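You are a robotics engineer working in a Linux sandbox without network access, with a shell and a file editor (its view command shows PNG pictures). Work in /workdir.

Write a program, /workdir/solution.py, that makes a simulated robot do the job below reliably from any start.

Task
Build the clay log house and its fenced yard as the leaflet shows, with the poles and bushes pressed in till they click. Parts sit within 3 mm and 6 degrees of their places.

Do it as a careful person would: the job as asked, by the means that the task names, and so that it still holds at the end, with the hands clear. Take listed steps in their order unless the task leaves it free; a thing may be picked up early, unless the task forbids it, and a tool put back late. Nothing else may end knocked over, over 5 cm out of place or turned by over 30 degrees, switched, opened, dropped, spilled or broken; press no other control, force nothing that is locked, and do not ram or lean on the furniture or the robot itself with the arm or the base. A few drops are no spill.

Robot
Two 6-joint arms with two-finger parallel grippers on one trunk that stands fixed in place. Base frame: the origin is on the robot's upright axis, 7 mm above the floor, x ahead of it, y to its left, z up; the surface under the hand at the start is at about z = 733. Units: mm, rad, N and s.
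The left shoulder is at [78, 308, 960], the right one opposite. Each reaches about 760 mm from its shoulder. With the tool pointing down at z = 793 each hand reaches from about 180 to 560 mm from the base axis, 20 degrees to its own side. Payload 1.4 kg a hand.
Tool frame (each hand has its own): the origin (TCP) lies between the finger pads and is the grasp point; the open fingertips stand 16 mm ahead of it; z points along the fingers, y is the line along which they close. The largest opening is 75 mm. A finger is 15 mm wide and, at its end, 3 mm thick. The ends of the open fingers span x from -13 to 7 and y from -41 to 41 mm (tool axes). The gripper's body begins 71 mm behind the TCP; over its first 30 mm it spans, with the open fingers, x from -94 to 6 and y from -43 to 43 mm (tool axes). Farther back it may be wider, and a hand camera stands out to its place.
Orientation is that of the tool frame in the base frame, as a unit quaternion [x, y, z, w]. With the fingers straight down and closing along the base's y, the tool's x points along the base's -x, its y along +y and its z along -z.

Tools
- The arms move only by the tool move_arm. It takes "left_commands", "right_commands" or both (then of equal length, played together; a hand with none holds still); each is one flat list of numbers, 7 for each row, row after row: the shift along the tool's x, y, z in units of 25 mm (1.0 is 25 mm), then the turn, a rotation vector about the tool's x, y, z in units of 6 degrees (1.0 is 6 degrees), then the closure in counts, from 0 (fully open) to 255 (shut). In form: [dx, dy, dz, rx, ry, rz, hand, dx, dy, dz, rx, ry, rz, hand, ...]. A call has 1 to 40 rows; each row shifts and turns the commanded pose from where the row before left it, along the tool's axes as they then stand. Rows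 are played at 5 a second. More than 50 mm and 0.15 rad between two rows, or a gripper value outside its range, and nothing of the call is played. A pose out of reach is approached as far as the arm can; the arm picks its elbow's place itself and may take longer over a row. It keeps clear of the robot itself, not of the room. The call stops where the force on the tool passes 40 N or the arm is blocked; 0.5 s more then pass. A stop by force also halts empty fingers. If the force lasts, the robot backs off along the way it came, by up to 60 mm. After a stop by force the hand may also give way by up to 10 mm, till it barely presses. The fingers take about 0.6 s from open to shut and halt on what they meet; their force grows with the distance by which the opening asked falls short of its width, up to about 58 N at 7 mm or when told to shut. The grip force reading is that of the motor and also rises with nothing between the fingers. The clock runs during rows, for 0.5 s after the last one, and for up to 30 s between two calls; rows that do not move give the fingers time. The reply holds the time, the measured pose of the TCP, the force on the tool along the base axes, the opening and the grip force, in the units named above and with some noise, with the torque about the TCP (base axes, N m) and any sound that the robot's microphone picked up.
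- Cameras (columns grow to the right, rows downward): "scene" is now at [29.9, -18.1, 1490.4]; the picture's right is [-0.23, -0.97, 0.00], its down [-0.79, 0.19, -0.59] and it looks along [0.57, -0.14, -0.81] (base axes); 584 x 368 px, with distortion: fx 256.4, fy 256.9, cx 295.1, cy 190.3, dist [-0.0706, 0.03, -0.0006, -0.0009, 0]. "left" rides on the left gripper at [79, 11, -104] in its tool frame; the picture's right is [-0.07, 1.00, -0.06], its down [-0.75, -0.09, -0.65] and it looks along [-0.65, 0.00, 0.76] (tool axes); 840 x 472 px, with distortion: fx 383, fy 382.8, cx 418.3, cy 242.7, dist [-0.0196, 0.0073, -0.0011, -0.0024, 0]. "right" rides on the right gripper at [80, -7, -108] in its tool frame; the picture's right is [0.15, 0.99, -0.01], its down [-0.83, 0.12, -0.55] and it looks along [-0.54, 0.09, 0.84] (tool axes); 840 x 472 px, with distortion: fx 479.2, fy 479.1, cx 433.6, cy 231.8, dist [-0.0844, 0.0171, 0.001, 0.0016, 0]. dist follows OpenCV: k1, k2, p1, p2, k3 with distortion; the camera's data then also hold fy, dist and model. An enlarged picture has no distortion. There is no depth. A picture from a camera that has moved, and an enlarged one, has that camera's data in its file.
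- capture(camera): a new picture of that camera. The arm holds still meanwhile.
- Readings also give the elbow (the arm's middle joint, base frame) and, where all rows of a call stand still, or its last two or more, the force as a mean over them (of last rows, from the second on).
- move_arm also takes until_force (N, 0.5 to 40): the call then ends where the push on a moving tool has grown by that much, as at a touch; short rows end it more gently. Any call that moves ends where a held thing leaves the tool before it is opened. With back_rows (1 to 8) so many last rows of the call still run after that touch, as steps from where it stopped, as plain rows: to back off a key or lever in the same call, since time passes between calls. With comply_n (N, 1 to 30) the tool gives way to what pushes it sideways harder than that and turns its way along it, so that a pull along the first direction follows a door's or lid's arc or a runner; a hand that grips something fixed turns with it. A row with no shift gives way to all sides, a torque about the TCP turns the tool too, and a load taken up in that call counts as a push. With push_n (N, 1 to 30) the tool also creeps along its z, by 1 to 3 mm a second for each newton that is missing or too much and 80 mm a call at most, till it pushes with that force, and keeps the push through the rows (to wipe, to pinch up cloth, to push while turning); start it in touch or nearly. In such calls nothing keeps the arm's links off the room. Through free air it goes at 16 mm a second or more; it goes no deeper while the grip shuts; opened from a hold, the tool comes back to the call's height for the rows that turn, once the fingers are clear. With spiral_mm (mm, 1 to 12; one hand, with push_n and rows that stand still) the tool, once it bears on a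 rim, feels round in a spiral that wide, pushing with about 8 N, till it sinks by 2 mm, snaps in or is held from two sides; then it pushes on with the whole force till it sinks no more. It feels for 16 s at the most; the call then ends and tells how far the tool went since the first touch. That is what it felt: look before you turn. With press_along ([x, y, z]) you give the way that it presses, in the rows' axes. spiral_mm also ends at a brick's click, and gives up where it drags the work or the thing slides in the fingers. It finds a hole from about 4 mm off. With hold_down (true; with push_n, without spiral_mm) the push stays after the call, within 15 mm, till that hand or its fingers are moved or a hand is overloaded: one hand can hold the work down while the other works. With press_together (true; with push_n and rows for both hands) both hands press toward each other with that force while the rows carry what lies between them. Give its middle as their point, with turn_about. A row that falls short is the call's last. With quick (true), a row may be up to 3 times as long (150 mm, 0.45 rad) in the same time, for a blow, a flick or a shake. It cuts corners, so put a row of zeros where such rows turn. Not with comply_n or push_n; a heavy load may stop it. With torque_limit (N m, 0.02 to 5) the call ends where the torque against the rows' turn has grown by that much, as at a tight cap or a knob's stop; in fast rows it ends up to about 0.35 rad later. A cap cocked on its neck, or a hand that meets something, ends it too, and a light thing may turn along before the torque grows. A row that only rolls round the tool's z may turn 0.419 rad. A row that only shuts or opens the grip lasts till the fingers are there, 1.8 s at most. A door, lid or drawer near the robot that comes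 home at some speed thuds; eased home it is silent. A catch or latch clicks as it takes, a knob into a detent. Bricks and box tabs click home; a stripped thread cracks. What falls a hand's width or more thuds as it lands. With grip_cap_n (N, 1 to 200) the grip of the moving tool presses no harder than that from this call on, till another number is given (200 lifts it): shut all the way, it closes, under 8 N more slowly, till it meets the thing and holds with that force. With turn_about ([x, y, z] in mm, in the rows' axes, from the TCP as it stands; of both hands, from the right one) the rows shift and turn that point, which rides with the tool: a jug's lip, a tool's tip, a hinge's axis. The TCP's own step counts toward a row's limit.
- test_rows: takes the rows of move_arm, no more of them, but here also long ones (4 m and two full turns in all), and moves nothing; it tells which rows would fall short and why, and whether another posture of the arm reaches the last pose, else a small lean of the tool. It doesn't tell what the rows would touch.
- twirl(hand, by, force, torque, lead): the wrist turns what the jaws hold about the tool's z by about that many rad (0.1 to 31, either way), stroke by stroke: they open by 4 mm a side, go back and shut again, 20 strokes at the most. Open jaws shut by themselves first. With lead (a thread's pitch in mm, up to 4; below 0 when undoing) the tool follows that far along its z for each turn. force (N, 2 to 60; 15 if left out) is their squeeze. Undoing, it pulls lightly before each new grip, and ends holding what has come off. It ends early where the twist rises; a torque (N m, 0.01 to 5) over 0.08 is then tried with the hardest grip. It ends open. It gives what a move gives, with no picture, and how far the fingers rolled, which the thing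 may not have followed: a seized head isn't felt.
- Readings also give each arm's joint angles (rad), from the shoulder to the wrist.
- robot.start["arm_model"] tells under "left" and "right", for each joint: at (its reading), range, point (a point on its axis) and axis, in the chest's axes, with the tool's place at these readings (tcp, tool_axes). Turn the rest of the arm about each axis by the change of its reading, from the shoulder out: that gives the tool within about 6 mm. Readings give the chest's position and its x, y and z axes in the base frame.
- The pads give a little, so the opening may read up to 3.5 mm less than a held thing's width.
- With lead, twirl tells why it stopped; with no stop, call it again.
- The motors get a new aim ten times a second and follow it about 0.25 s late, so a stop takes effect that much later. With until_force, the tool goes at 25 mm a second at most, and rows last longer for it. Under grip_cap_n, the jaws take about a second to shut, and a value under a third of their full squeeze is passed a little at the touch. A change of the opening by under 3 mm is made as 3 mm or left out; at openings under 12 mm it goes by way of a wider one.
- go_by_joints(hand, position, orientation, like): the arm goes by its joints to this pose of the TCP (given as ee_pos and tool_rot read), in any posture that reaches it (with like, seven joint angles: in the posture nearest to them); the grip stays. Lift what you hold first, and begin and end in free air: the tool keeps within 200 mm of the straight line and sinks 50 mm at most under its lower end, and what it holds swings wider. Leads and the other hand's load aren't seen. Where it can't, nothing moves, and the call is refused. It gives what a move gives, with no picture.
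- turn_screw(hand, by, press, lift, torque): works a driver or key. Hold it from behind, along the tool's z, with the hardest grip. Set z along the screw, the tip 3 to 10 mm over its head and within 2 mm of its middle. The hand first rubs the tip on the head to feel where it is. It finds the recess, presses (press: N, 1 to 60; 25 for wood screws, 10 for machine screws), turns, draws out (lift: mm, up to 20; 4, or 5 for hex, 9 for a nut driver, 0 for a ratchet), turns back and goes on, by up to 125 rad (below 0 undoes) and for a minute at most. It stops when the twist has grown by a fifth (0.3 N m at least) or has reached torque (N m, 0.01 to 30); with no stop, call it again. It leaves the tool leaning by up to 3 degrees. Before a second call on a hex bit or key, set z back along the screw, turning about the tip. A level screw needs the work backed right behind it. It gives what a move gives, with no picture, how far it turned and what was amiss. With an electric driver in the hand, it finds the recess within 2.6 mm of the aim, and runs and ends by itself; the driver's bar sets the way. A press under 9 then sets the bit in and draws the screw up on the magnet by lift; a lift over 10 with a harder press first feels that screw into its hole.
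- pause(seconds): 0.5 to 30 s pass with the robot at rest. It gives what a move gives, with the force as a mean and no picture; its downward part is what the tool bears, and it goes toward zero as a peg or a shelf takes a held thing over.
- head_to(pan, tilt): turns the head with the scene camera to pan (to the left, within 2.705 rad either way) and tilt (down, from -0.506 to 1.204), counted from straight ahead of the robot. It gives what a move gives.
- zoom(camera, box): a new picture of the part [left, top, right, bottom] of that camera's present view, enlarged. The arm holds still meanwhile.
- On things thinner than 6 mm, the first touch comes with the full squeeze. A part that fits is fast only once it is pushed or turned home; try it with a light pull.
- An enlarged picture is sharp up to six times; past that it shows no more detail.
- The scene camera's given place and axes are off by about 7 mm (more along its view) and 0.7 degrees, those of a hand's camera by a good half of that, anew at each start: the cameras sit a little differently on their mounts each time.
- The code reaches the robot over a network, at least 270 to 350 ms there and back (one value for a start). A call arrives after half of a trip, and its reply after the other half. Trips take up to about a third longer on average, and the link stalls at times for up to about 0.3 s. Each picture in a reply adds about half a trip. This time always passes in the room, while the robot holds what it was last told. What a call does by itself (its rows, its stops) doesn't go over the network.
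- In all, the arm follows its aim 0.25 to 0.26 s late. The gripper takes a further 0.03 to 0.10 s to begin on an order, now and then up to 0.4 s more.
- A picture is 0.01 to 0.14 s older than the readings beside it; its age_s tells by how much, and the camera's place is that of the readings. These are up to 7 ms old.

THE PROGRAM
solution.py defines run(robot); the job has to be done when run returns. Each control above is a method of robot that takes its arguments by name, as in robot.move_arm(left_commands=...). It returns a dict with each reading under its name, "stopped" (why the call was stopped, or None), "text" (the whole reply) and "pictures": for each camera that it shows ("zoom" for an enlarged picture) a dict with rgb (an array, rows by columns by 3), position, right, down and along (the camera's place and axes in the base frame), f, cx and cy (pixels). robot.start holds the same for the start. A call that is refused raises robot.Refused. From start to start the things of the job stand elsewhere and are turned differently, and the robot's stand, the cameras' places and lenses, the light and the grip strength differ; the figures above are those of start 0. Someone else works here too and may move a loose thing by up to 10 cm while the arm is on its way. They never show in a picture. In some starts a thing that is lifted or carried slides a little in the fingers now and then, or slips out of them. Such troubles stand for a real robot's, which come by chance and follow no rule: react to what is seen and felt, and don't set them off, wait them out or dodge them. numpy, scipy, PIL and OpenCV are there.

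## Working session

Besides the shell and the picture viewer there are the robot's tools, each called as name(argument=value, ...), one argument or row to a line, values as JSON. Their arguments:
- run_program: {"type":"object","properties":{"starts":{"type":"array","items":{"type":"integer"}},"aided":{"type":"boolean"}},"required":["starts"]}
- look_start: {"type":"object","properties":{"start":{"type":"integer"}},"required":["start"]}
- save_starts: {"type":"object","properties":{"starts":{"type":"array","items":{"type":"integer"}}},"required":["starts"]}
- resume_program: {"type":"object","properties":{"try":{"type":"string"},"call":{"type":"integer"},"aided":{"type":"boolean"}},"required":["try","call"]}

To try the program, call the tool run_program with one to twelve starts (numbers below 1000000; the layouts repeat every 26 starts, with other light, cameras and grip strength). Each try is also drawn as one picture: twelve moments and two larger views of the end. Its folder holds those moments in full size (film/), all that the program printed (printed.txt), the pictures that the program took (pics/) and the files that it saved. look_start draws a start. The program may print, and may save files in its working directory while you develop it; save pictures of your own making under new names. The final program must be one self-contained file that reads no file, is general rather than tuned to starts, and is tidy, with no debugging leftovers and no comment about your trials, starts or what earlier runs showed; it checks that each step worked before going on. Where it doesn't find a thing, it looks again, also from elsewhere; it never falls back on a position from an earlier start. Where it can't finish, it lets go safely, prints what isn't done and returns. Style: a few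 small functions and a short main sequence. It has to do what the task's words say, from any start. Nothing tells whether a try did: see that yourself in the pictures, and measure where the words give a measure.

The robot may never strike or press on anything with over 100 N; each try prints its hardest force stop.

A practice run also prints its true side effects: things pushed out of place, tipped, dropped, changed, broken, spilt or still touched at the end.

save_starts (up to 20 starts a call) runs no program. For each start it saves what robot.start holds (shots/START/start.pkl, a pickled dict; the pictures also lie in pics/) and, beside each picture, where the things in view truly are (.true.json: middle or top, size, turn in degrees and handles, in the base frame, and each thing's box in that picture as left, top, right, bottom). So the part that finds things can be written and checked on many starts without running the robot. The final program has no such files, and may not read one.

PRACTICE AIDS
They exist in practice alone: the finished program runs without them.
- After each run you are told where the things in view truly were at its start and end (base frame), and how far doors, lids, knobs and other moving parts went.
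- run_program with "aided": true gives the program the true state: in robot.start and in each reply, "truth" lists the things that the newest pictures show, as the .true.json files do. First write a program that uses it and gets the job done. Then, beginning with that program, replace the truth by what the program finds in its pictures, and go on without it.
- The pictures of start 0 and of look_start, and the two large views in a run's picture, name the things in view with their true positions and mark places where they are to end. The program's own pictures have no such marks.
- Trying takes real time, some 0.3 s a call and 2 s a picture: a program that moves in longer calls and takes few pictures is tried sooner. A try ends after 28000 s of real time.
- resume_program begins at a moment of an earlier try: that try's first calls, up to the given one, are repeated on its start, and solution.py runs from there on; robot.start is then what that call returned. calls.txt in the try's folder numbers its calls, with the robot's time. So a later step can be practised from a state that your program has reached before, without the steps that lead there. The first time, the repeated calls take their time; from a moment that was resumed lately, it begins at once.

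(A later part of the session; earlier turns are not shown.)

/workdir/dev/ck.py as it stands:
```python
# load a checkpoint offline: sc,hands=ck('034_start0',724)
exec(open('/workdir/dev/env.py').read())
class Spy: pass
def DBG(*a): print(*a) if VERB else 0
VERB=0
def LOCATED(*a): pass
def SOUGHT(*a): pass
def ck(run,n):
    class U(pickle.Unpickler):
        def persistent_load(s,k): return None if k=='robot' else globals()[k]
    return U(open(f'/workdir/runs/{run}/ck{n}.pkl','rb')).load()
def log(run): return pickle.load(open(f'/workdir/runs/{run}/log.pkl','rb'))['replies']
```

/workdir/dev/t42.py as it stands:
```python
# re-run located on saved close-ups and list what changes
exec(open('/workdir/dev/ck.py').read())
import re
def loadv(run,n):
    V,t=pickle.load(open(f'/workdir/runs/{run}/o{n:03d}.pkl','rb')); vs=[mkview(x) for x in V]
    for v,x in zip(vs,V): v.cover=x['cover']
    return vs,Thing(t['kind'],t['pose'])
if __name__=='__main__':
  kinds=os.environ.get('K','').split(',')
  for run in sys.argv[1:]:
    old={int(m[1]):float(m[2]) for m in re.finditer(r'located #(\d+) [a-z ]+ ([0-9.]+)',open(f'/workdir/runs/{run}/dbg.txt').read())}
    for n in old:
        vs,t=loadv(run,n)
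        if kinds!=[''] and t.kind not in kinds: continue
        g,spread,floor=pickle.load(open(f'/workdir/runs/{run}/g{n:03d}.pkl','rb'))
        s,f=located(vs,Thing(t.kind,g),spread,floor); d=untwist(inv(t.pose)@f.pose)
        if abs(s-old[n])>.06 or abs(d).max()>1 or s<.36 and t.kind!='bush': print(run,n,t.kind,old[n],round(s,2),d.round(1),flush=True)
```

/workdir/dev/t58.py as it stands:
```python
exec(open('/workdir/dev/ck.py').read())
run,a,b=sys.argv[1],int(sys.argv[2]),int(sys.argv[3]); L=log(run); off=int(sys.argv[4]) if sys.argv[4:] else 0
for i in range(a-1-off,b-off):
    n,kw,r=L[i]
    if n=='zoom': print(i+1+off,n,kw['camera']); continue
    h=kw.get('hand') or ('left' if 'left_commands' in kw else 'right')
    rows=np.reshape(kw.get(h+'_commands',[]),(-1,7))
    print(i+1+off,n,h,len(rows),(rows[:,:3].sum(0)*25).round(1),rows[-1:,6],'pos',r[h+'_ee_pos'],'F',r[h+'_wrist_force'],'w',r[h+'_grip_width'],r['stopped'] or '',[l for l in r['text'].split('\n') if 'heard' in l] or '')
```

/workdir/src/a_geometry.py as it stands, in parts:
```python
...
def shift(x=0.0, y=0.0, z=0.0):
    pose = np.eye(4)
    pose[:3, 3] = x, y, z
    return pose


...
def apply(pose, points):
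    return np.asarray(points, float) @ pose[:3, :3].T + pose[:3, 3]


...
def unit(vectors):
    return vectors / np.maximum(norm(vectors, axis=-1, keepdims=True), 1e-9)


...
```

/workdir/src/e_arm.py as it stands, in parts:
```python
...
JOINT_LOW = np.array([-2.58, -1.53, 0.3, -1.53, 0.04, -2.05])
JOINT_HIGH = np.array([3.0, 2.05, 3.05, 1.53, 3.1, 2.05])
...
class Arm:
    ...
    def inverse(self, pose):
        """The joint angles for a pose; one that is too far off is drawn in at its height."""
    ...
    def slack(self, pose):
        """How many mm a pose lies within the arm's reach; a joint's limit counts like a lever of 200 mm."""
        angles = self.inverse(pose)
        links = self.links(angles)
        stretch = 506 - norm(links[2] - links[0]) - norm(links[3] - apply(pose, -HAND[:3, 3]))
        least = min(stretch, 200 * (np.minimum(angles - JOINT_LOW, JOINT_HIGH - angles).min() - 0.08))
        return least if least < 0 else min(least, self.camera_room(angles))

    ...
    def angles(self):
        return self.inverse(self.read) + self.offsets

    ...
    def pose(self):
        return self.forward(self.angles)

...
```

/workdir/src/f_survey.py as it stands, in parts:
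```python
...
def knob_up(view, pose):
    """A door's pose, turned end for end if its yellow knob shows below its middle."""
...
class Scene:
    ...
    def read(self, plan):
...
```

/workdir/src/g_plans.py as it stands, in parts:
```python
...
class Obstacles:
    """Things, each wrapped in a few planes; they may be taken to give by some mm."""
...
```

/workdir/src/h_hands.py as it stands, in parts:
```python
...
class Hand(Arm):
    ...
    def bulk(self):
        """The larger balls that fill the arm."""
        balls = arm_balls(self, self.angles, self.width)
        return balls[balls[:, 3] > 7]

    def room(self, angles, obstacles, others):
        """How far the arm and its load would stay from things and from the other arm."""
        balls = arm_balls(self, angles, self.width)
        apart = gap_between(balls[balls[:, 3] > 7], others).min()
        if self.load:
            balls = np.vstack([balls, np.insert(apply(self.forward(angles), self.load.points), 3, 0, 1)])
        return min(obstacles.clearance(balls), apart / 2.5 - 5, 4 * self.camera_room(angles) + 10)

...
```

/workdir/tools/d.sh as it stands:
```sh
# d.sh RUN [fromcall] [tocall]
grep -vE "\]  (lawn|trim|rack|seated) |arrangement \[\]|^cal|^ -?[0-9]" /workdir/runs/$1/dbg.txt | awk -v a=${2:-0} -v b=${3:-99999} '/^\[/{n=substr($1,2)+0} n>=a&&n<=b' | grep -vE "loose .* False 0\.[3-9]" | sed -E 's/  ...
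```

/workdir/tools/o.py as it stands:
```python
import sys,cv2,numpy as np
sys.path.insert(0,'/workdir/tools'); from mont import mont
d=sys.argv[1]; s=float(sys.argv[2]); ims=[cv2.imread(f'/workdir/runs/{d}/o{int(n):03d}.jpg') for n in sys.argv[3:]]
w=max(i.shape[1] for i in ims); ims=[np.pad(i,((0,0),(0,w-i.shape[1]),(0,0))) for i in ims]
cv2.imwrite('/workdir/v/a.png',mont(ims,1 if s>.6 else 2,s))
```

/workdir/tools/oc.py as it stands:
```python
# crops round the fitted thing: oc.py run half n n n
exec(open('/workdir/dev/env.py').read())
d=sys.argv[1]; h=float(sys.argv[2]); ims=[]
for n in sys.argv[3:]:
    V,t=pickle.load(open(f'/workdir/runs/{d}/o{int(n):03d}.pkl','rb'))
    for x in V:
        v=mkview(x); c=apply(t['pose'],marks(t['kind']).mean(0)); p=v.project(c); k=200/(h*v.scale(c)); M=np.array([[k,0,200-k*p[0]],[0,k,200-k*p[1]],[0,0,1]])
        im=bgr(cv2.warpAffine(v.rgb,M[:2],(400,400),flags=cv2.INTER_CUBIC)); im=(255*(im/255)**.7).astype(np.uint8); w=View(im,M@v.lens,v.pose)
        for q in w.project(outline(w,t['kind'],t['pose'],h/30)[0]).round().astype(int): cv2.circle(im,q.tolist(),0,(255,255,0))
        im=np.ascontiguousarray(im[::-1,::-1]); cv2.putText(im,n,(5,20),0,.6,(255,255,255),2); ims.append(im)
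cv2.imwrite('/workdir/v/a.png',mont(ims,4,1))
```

```bash
cd /workdir; W=220 tools/d.sh 047_start56 | grep -v ckpt| grep -vE "landed|probed|pushed|surveyed; missing \[\]" | sed -E 's/( 0\.[0-9]{2}){3,}//' | grep -B14 -A6 "136 N"; for r in 52 57; do W=220 tools/d.sh 047_start$r | grep -v ckpt| grep -vE "landed|probed|pushed|surveyed; missing \[\]" | sed -E 's/( 0\.[0-9]{2}){3,}//' | grep -m2 -B12 "no clear way"; done
```

```text
[320] ===== door
[326] located #15 door 0.71 [5.4 -0.6 -1.3 1.1 -0.3 0.3] true[-3.4 3.1 0 ] yaw 1 tilt 0/1
[331] gripped [0.3 -0.9 -0.7 -0.2 0.1 -0.2] 5.1
[332] fetched door left 0.21
[335] DROPPED door 0.0 [491.1 556.1 858.6]
[335] TROUBLE Trouble('the held thing left the tool') _dropping < place_part | 
[345] sought #16 door 0.63 [501.1 567.6 783.7 104.3 -121 -6.7] true[4.6 2.2 2.3] yaw 6 tilt 22/159
[365] located #17 door 0.63 [2.2 2.1 -0.1 -0.7 0.1 -1.6] true[2.4 -0 2.4] yaw 5 tilt 22/159
[371] gripped [-1.5 -0.7 -1.8 -0.1 -0 0.1] 18.9
[372] ===== pass left [340 0 970 -34.8 -4.6 14.5]
[377] located #18 door 0.66 [0.3 -0.7 -0.6 -1.3 -1.5 5 ] true[1.4 2.9 -2 ] yaw -3 tilt 36/36
[380] gripped [-1.1 1.1 -0.2 -0.2 0.3 0.1] 18.7
[385] ===== pass right [430 0 970 -35 0 0.]
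[391] located #19 door 0.65 [2.2 2.6 -2.6 -0.1 0.4 -4 ] true[-3.6 2.3 2.9] yaw 0 tilt 35/35
[392] TROUBLE Trouble('stopped (left hand): the force on the tool passed its limit at 136 N (the readings are from after the stop); the commanded pose is now the measured one') heed < jump < travel < lower < grasp < take
[411] ===== pass right [430 0 970 -35 0 0.]
[417] located #20 door 0.61 [2.2 1.4 -1.6 -3.5 0.3 2.7] true[-1.8 2 1.3] yaw -5 tilt 41/38
[420] gripped [-0.9 -1.2 -0.7 -0.2 0.1 -0.5] 5.3
[425] fetched door left 0.1
[430] located #21 door 0.51 [-3.4 0.3 1.4 0.1 0.6 -0 ] true[-0.3 0.5 -2 ] yaw -0 tilt 13/14
[447] located #22 door 0.66 [0.4 0.5 -0.7 -0.2 0.1 0.1] true[-0.8 -0.6 0.7] yaw -0 tilt 0/0
[238] located #8 lower side wall 0.7 [-0.8 0.1 -0.9 0.1 0.6 -0.7] true[-0.3 0 0.3] yaw 1 tilt 1/1
[250] located #9 lower side wall 0.69 [0.4 0.4 -0.2 0.1 -0.1 0.2] true[0.2 -0.5 0.2] yaw -0 tilt 0/0
[250] ===== lower side wall
[250] TROUBLE Lost('no lower side wall is in sight') next_move < <lambda> < fetch < place_part | 
[266] loose lower side wall True 0.06 [426 -301.4 762.2]
[266] surveyed; missing ['lower side wall'] wall [474 -9.1]
[273] loose lower side wall True 0.67 [436.8 -295.6 753.3]
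[280] located #10 lower side wall 0.59 [-16.8 -2 2.4 0 0.4 -1.4] true[2.4 0.3 3.4] yaw 0 tilt 90/90
[286] gripped [-0.5 0.6 0.5 -0.2 0.2 -0.1] 35.3
[287] ===== pass right [430 130 970 0 0 135.]
[294] located #11 lower side wall 0.33 [11.9 2.7 -5.1 0.7 -1 2 ] true[-6.8 -2.3 -1.9] yaw -0 tilt 1/2
[297] gripped [1 1.4 -0.9 0.5 -0 0.1] 9.8
[301] TROUBLE Stuck('the right arm finds no clear way') travel < park < take < hand_over < onward_hold < place_part | 
[301] TROUBLE Stuck('the right arm finds no clear way') travel < park < give_way < withdraw | 
[910] TROUBLE Trouble('the held thing left the tool') _dropping < place_part | 
[920] sought #61 pole 0.52 [441.9 -294 759.4 -0.8 90.5 -0.1] 
[939] located #62 pole 0.62 [0.5 -0.8 -0 -0.9 0.1 -0.5] 
[943] gripped [-1 -0.7 -2.8 -0.1 0.1 -0 ] 11.2
[944] fetched pole right 0.01
[950] located #63 pole 0.62 [0.2 0 -1.6 0.3 -0.2 -0 ] 
[965] ===== pole
[972] located #64 pole 0.54 [0.1 0.3 -2.2 -0.2 -0.1 0.3] 
[975] gripped [-1.4 0.1 -0.2 -0.1 0.2 -0 ] 11.0
[976] ===== pass right [430 0 970 -35 0 0.]
[982] located #65 pole 0.45 [-0.2 1.4 0.2 -1.1 -1.5 0 ] 
[985] gripped [-0.9 -0.9 -0.4 -0.2 0.5 -0.1] 11.0
[989] TROUBLE Stuck('the right arm finds no clear way') travel < park < take < hand_over < onward_hold < place_part | 
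[989] TROUBLE Stuck('the right arm finds no clear way') travel < park < give_way < withdraw | 
```

```bash
cd /workdir && python3 dev/t58.py 047_start56 385 394 | cut -c1-200; python3 - <<'E'
exec(open('/workdir/dev/ck.py').read())
L=log('047_start56')
for n in range(387,394):
    name,kw,r=L[n-1]
    print(n,name,{k:np.round(v,2).tolist() if not isinstance(v,str) else v for k,v in kw.items()},np.round(r.get('left_joint angles',0),2),r.get('right_ee_pos'),r.get('right_wrist_force'))
print(L[391][2]['text'][:900])
E
python3 tools/o.py 047_start56 0.6 19 20
```

```text
385 go_by_joints left 0 [0. 0. 0.] [] pos [337.9, 296.6, 1195.4] F [1.1, -1.0, -1.5] w 74.8  
386 go_by_joints right 0 [0. 0. 0.] [] pos [431.5, -8.7, 971.6] F [5.5, 1.1, 0.3] w 18.7  
387 go_by_joints left 0 [0. 0. 0.] [] pos [364.9, 141.0, 1114.1] F [-1.8, 1.3, -3.2] w 74.8  
388 zoom left
389 go_by_joints left 0 [0. 0. 0.] [] pos [331.0, 297.6, 1204.9] F [0.6, -0.2, 1.1] w 74.8  
390 go_by_joints left 0 [0. 0. 0.] [] pos [418.7, 37.3, 1026.6] F [-1.9, 0.4, -1.7] w 74.8  
391 zoom left
392 go_by_joints left 0 [0. 0. 0.] [] pos [464.7, 88.2, 782.4] F [0.4, 0.0, 0.2] w 74.8 stopped (left hand): the force on the tool passed its limit at 136 N (the readings are from after the stop); the
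393 move_arm left 13 [ 168.4  200.1 -452.1] [0.] pos [328.9, 311.6, 1184.1] F [1.5, -0.3, 3.4] w 74.8  
394 go_by_joints left 0 [0. 0. 0.] [] pos [334.7, 299.0, 1199.9] F [-0.9, 0.5, -3.1] w 74.8  
387 go_by_joints {'hand': 'left', 'position': [362.37, 140.08, 1114.12], 'orientation': [0.45, 0.86, -0.09, 0.23], 'like': [0.45, 0.12, 0.0, 1.17, 1.4, 1.38, -0.47]} [ 0.45  0.12  0.    1.17  1.39  1.4  -0.46] [431.5, -8.8, 971.4] [4.2, 1.3, -0.2]
388 zoom {'camera': 'left', 'box': [325.15, 121.58, 479.83, 208.49]} 0 None None
389 go_by_joints {'hand': 'left', 'position': [334.4, 298.96, 1200.24], 'orientation': [-0.0, 0.9, 0.0, 0.43], 'like': [0.01, -0.33, 0.0, 1.37, 1.21, 1.59, 0.01]} [ 0.02 -0.34  0.    1.36  1.21  1.58 -0.  ] [431.3, -8.5, 971.4] [3.5, 0.1, 0.0]
390 go_by_joints {'hand': 'left', 'position': [417.24, 35.95, 1031.13], 'orientation': [-0.04, 0.94, -0.31, 0.13], 'like': [0.43, 0.32, 0.0, 1.4, 0.88, 1.15, 0.62]} [0.43 0.32 0.   1.41 0.87 1.16 0.62] [431.5, -8.9, 971.4] [2.4, 1.2, 0.0]
391 zoom {'camera': 'left', 'box': [239.53, 28.15, 612.2, 237.56]} 0 None None
392 go_by_joints {'hand': 'left', 'position': [310.5, 113.41, 556.25], 'orientation': [0.76, 0.54, 0.1, -0.34], 'like': [0.88, 1.97, 0.0, 0.46, 1.42, 1.8, -0.94]} [ 0.63  1.24  0.    0.74  1.31  1.83 -0.7 ] [420.0, -16.9, 960.9] [-3.9, -1.4, 0.5]
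393 move_arm {'left_commands': [0.79, 0.75, -1.43, -0.22, -0.63, -1.14, 0.0, 0.75, 0.75, -1.43, -0.22, -0.63, -1.13, 0.0, 0.7, 0.75, -1.44, -0.22, -0.63, -1.12, 0.0, 0.65, 0.74, -1.44, -0.22, -0.64, -1.1, 0.0, 0.6, 0.72, -1.43, -0.23, -0.64, -1.09, 0.0, 0.55, 0.7, -1.43, -0.23, -0.65, -1.06, 0.0, 0.5, 0.66, -1.42, -0.23, -0.66, -1.04, 0.0, 0.45, 0.62, -1.4, -0.23, -0.67, -1.01, 0.0, 0.41, 0.57, -1.39, -0.23, -0.69, -0.98, 0.0, 0.37, 0.52, -1.36, -0.22, -0.7, -0.95, 0.0, 0.34, 0.46, -1.34, -0.21, -0.72, -0.91, 0.0, 0.31, 0.4, -1.31, -0.2, -0.74, -0.88, 0.0, 0.29, 0.34, -1.27, -0.19, -0.75, -0.84, 0.0]} [-0.08 -0.39  0.    1.48  1.16  1.5  -0.01] [426.4, -15.4, 964.0] [-2.5, -1.5, 0.1]
time_s: 633.1
left_ee_pos: [464.7, 88.2, 782.4]
left_tool_rot: [0.618, 0.772, 0.124, -0.077]
left_wrist_force: [0.4, 0.0, 0.2]
left_torque: [0.0, 0.0, -0.06]
left_grip_width: 74.8
left_gripper_force: 0.0
left_joint angles: [0.634, 1.239, 0.0, 0.744, 1.306, 1.826, -0.696]
left_elbow: [277.3, 140.1, 1046.1]
right_ee_pos: [420.0, -16.9, 960.9]
right_tool_rot: [-0.572, 0.595, 0.414, 0.384]
right_wrist_force: [-3.9, -1.4, 0.5]
right_torque: [0.02, 0.13, 0.02]
right_grip_width: 18.7
right_gripper_force: 50.5
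right_joint angles: [0.377, 0.34, 0.0, 1.843, 0.223, 0.51, -0.712]
right_elbow: [160.1, -260.0, 1208.8]
the left forearm leant on something, up to 22 N
chest position: [-0.4, -0.0, 960.2]
chest axes: [[1.0, -0.0002, 0.0], [0.0002, 1.0, -0.0001], [0.0, 0.0001, 1.0]]
head pan, tilt: [0.0, 1.049]
stops so far: 1, the hardest at 136 N
stopped (left hand): the force on the tool passed its limit
```

View /workdir/v/a.png

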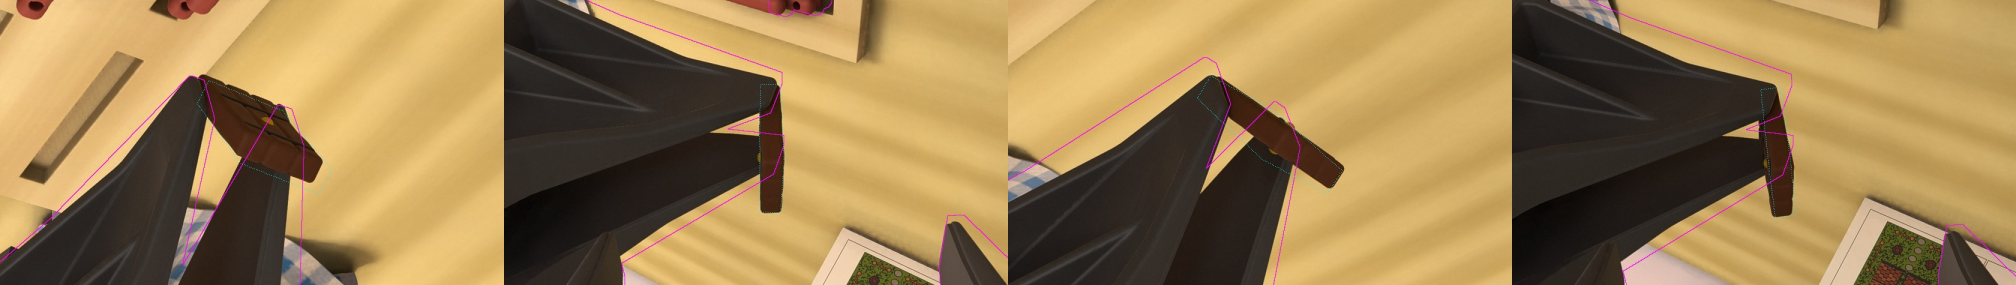

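```bash
cd /workdir && cat src/i_fitting.py; python3 tools/oc.py 047_start56 30 16 17 18 19 20 21 22; cat > dev/t62.py <<'E'
__name__='x'
exec(open('/workdir/dev/t42.py').read())
for n in range(16,23):
    vs,t=loadv('047_start56',n); print(n,[round(abs(unit(apply(inv(t.pose),v.pose[:3,3]))[1]),2) for v in vs],[knob_up(v,t.pose) is not t.pose for v in vs])
E
python3 dev/t62.py
```

```text
# ---------------------------------------------------------------- fitting parts

ENTRIES = {  # heights over the seat: where a part comes between others, where it has to be in line; its leading point
    'lower side wall': (60, 60, (0, 0, 0)), 'window wall': (24, 24, (0, 0, 0)), 'gable': (18, 6, (0, 0, 18)),
    'plain end wall': (33, 33, (0, 0, 27)), 'doorway wall': (33, 33, (0, 0, 27)), 'door': (8, 8, (10, 0, -8)),
    'short fence': (8, 8, (0, 0, -8)), 'long fence': (8, 8, (0, 0, -8)), 'pole': (7, 7, (0, 0, -7)),
    'bush': (7, 7, (0, 0, -7)), 'beam': (7, 6, (0, 0, 0)), 'roof half': (16, 6.5, (0, 0, 25))}
DOOR_CANT = shift(x=-3) @ turn('y', 14)  # the door's corner on the camera's side goes into the slot first


class Fitting:
    """One hand sets its load into a seat, while the other watches."""

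    def __init__(self, hand, seat):
        self.hand, self.seat, self.kind = hand, seat, hand.load.kind
        self.stands = []  # from where the other hand has looked
        self.tip = turn('z', 180 * (hand.load.pose[0, 0] < 0)) @ shift(*ENTRIES[self.kind][2])

    def bad_grip(self, words):
        """Notes that the part is not held as planned, so that it is taken anew."""
        self.hand.grip = self.hand.true_grip
        return Trouble(f'the {self.kind} {words}')

    def views(self, thing, anew):
        """More and more pictures of a thing: the hand's own, then the other's from one side after another."""
        hand, watcher, views = self.hand, self.hand.other, []
        for number, looker in enumerate((hand, watcher, watcher, watcher)):
            if number > (0 if anew else 1):
                watcher.face(thing(), [view.pose for view in views] + self.stands[-2:], LOW_VIEWS)
                self.stands.append(watcher.pose @ watcher.mount)
            view = looker.lawn_view(thing())
            if view:
                views.append(looker.screened(view, thing()))
            if view and views[1:] or number == 3 and len(views) == 1:
                yield views

    def sight(self, thing, spread, anew):
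        """Where the part is, beside the lawn."""
        options = [(0, None)]
        for views in self.views(thing, anew):
            options.append(located(views, thing(), spread, self.hand.scene.lawn.pose[2, 3]))
            if options[-1][0] > 0.45:
                break
        score, found = best_first(options)[0]
        if score < 0.2:
            raise Lost(f'the {self.kind} is not made out')
        return found.pose

    def measure(self):
        """Looks how the load lies in the fingers."""
        hand = self.hand
        spread = (3, 3, 4, 4, 4, 0.1) if self.kind in ROUND else (4, 1.5, 4, 1.5, 4, 1.5)
        if self.kind == 'bush':
            bush = Thing('bush', hand.pose @ hand.load.pose)
            bush = located([hand.close_up(bush)], bush, spread, 0)[1]
            hand.load.pose = inv(hand.pose) @ bush.pose
            hand.lawn_view(hand.held)
        else:
            pose = self.sight(lambda: hand.held, spread, True)
            hand.load.pose = inv(hand.tool) @ pose
        cost = awkwardness(hand, None, self.seat, hand.hold.grip, Obstacles(hand.scene.things, give=1))
        if cost == np.inf or self.kind in CLICKING and hand.true_grip.headroom < 1.3:
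            raise self.bad_grip('has slid too far in the fingers')

    @property
    def height(self):
        return (self.hand.held.pose - self.seat)[2, 3]

    def press(self, leeway):
        """Pushes the load home; tells whether it got there."""
        hand = self.hand
        if self.height > 12:
            hand.slide(hand.holding(shift(z=10) @ self.seat), 10)
            if self.height > 20:
                raise Trouble(f'something is in the way of the {self.kind}')
        for force in (10, 18, 26, 32, 37) if self.kind in CLICKING else (5, 10, 15):
            hand.slide(hand.holding(self.seat), 10, (0, 0, -force))
            DBG(' pushed', force, untwist(inv(self.seat) @ hand.held.pose), hand.reply[hand.name + '_wrist_force'], SOUND(hand.reply))
            if hand.clicks if self.kind in CLICKING else self.height < 1.8 + leeway - force / 8:
                return True
        return False

    def enter(self):
        """Feels whether the load has found its way in."""
        hand, depth = self.hand, ENTRIES[self.kind][1] - 4.5
        if self.kind == 'door':
            hand.slide(hand.holding(shift(z=5) @ self.seat), 5, 3 * (self.seat @ self.tip)[:3, 0] - (0, 0, 4))
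        if self.height > depth:
            hand.slide(shift(z=-2) @ hand.pose, 5, (0, 0, -7))
            DBG(' probed', untwist(inv(self.seat) @ hand.held.pose), hand.reply[hand.name + '_wrist_force'])
        return self.height < depth

    def insert(self):
        """Comes down onto the seat again and again, each time corrected by how far it missed, till the part is in."""
        hand, tip, (clear, entry, _) = self.hand, self.tip, ENTRIES[self.kind]
        goal = shift(z=entry) @ self.seat @ tip @ (DOOR_CANT if self.kind == 'door' else np.eye(4))
        hand.travel(hand.holding(shift(z=clear - entry + 30) @ goal @ inv(tip)))
        self.measure()
        aim = shift(z=clear - entry + 5) @ goal
        hand.stroke(hand.holding(aim @ inv(tip)), 16)
        trim, balks = difference(aim, hand.held.pose @ tip), 0
        DBG(' trim', trim)
        for attempt in range(14):
            spot = shift(*apply(turn('z', 137.5 * attempt), (0.5 * max(0, attempt - 2) ** 0.5, 0, 0))) @ goal
            spot = goal if self.kind == 'beam' else spot
            trim[:2], hand.clicks = trim[:2].clip(-10, 10), 0
            hand.stroke(hand.holding(nudged(shift(z=-8) @ spot, trim) @ inv(tip)), clear - entry + 24)
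            miss = difference(spot, hand.held.pose @ tip)
            DBG(' landed', untwist(inv(goal) @ hand.held.pose @ tip), hand.reply[hand.name + '_wrist_force'])
            in_line = self.kind != 'beam' or abs(miss[:3] @ goal[:3, 0]) < 0.6 + attempt / 10
            entered = in_line and norm(miss[:2]) < 4 and self.enter()
            if entered and self.press(attempt / 12):
                return
            balks += bool(entered and self.kind in CLICKING or norm(miss[:2]) > 8)
            trim += miss * (0.7, 0.7, 0, 0, 0, 0.7)
            hand.slide(shift(z=max(5, clear + 12 - self.height)) @ hand.pose, 8)
            if balks == 4:
                break
            if attempt % 2:
                self.measure()
        raise self.bad_grip('does not go in')

    def release(self):
        """Lets go, and looks whether the part has stayed in its place, unless it has clicked in."""
        scene = self.hand.scene
        part = scene.latest = Thing(self.kind, self.seat)
        scene.parts.append(part)
        self.hand.let_go()
        for anew in (False, True):
            if self.kind not in CLICKING:
                part.pose = self.sight(lambda: part, (2, 2, 2, 2, 2, 2), anew)
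            off = (part.middle - Thing(self.kind, self.seat).middle) @ self.seat[:3, :3]
            if norm(off * (1, 0.7, 1)) < 2.3 and norm(difference(part.pose, self.seat)[3:]) < 5:
                return scene.parts.remove(part)
        raise Trouble(f'the {self.kind} has not stayed in its place')

16 [np.float64(0.6), np.float64(0.89)] [True, True]
17 [np.float64(0.46), np.float64(0.98)] [True, True]
18 [np.float64(0.59), np.float64(0.76)] [False, False]
19 [np.float64(0.21), np.float64(0.03)] [True, False]
20 [np.float64(0.11), np.float64(0.01)] [False, False]
21 [np.float64(0.01), np.float64(0.89)] [False, False]
22 [np.float64(0.01), np.float64(0.84)] [False, False]
```

View /workdir/v/a.png

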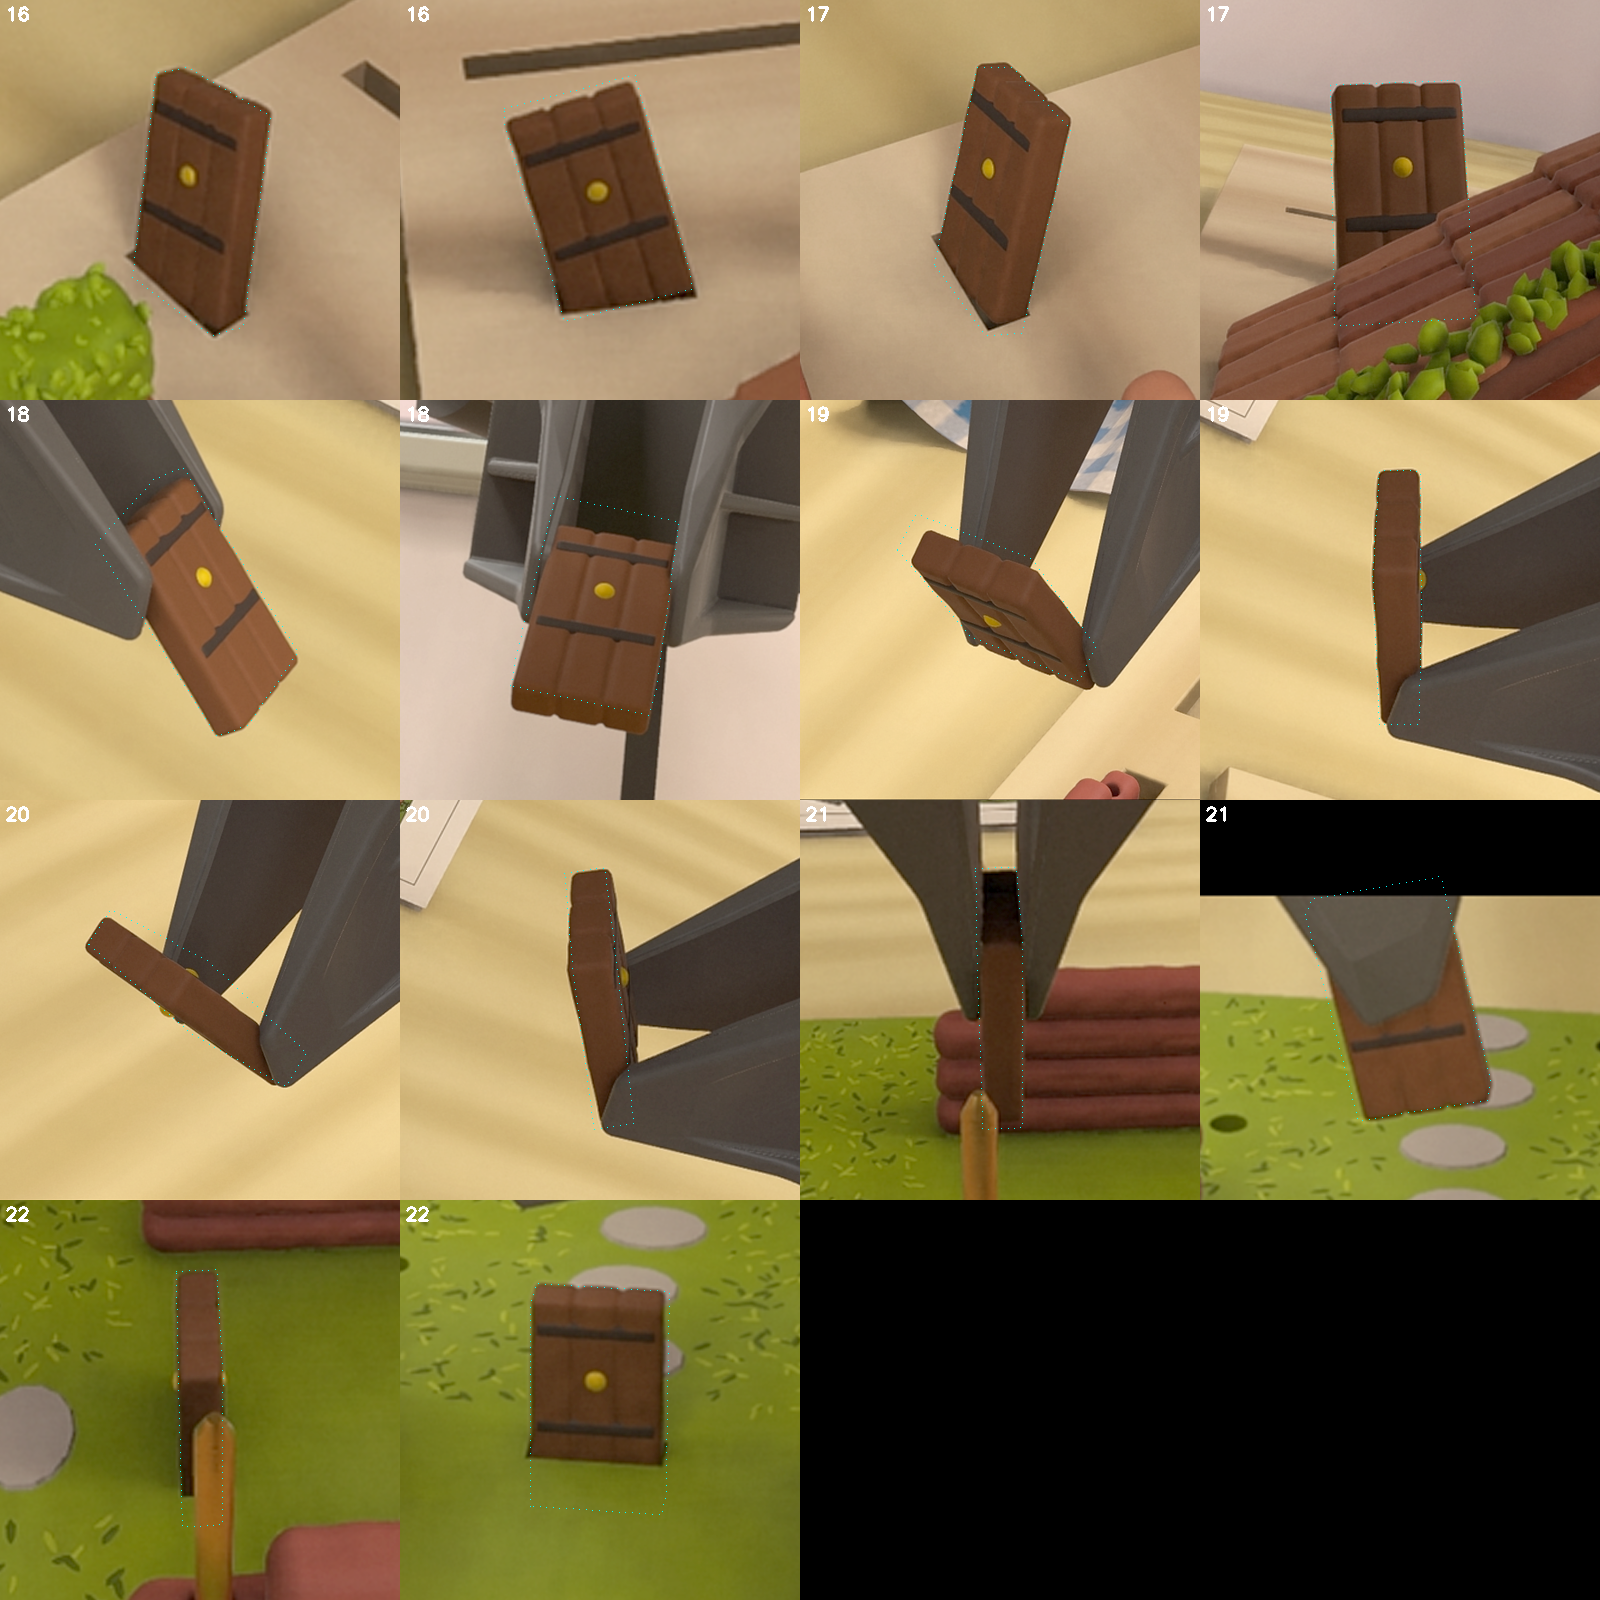

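```bash
cd /workdir && cat > dev/t63.py <<'E'
exec(open('/workdir/dev/ck.py').read())
for run,n in (('047_start52',301),('047_start57',989)):
    sc,hands=ck(run,n); self=hands[1]; goal=self.parked
    print(run,[ (h.name,h.pose[:3,3].round(),h.pose[:3,2].round(2),h.pose[:3,0].round(2),h.width,h.angles.round(2)) for h in hands])
    obstacles, others = Obstacles(sc.things), self.other.bulk()
    out, back = [[end] * int(self.slack(end) > 0) for end in (self.pose, goal) @ shift(z=-70)]
    print(len(out),self.slack(self.pose@shift(z=-70)))
    for detour in ([], out + back):
      for level in sc.height + np.array([0, 300, 380]):
        up, over = [[shift(z=level - end[2, 3]) @ end] * int(end[2, 3] < level - 15) for end in (self.pose, goal)]
        stops = np.clip([self.inverse(pose) for pose in (self.pose, *up, *detour, *over, goal)], JOINT_LOW + 0.06, JOINT_HIGH - 0.06)
        path = np.linspace(stops[:-1], stops[1:], 14, axis=1).reshape(-1, 6)
        print(len(detour),level.round(),np.array([self.room(angles, obstacles, others) for angles in path])[:16].round().astype(int))
E
python3 dev/t63.py
```

```text
047_start52 [('left', array([ 424.,  138., 1004.]), array([ 0.35, -0.31, -0.88]), array([-0.65,  0.59, -0.47]), 9.8, array([ 0.38,  0.25,  1.48,  0.95,  1.41, -0.32])), ('right', array([360., 114., 990.]), array([ 0.86,  0.51, -0.  ]), array([ 0.51, -0.86, -0.  ]), 74.9, array([ 1.23,  0.54,  2.15, -1.12,  2.27, -1.57]))]
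1 46.34286577177732
0 740.0 [ 13   0 -12 -12  -1   5  19  36  55  72  71  71  70  68]
0 1040.0 [ 13  12  11  10   9   8   7   6   5   4   3   3   2   2   2 -10]
0 1120.0 [13 10  7  4  2  0 -1 -2 -1  0  2  4  5  3  3 -5]
1 740.0 [13 15 16 17 14 11  8  5  3  3  3  2 -2 -5 -5 20]
1 1040.0 [13 12 11 10  9  8  7  6  5  4  3  3  2  2  2  4]
1 1120.0 [13 10  7  4  2  0 -1 -2 -1  0  2  4  5  3  3  7]
047_start57 [('left', array([ 426.,   34., 1007.]), array([ 0.19, -0.59, -0.79]), array([-0.98, -0.13, -0.15]), 11.0, array([0.4 , 0.4 , 1.39, 0.88, 1.09, 0.6 ])), ('right', array([370.,   5., 969.]), array([ 1.  ,  0.01, -0.01]), array([-0.01, -0.59, -0.81]), 74.6, array([ 1.16,  0.4 ,  2.29, -1.08,  2.72, -0.6 ]))]
1 21.672142746474968
0 742.0 [ 9 -3 -8 -9 -2  6 19 35 52 69 72 71 70 69]
0 1042.0 [  9   7   5   3   2   0  -2  -3  -5  -6  -8 -10 -12 -14 -14 -14]
0 1122.0 [  9   5   1  -3  -6  -9 -12 -17 -20 -18 -15 -12  -8  -4  -4   3]
1 742.0 [  9  10  11  12  14  15  16  13   8   3  -3  -8 -13 -18 -18  10]
1 1042.0 [  9   7   5   3   2   0  -2  -3  -5  -6  -8 -10 -12 -14 -14 -12]
1 1122.0 [  9   5   1  -3  -6  -9 -12 -17 -20 -18 -15 -12  -8  -4  -4  -8]
```

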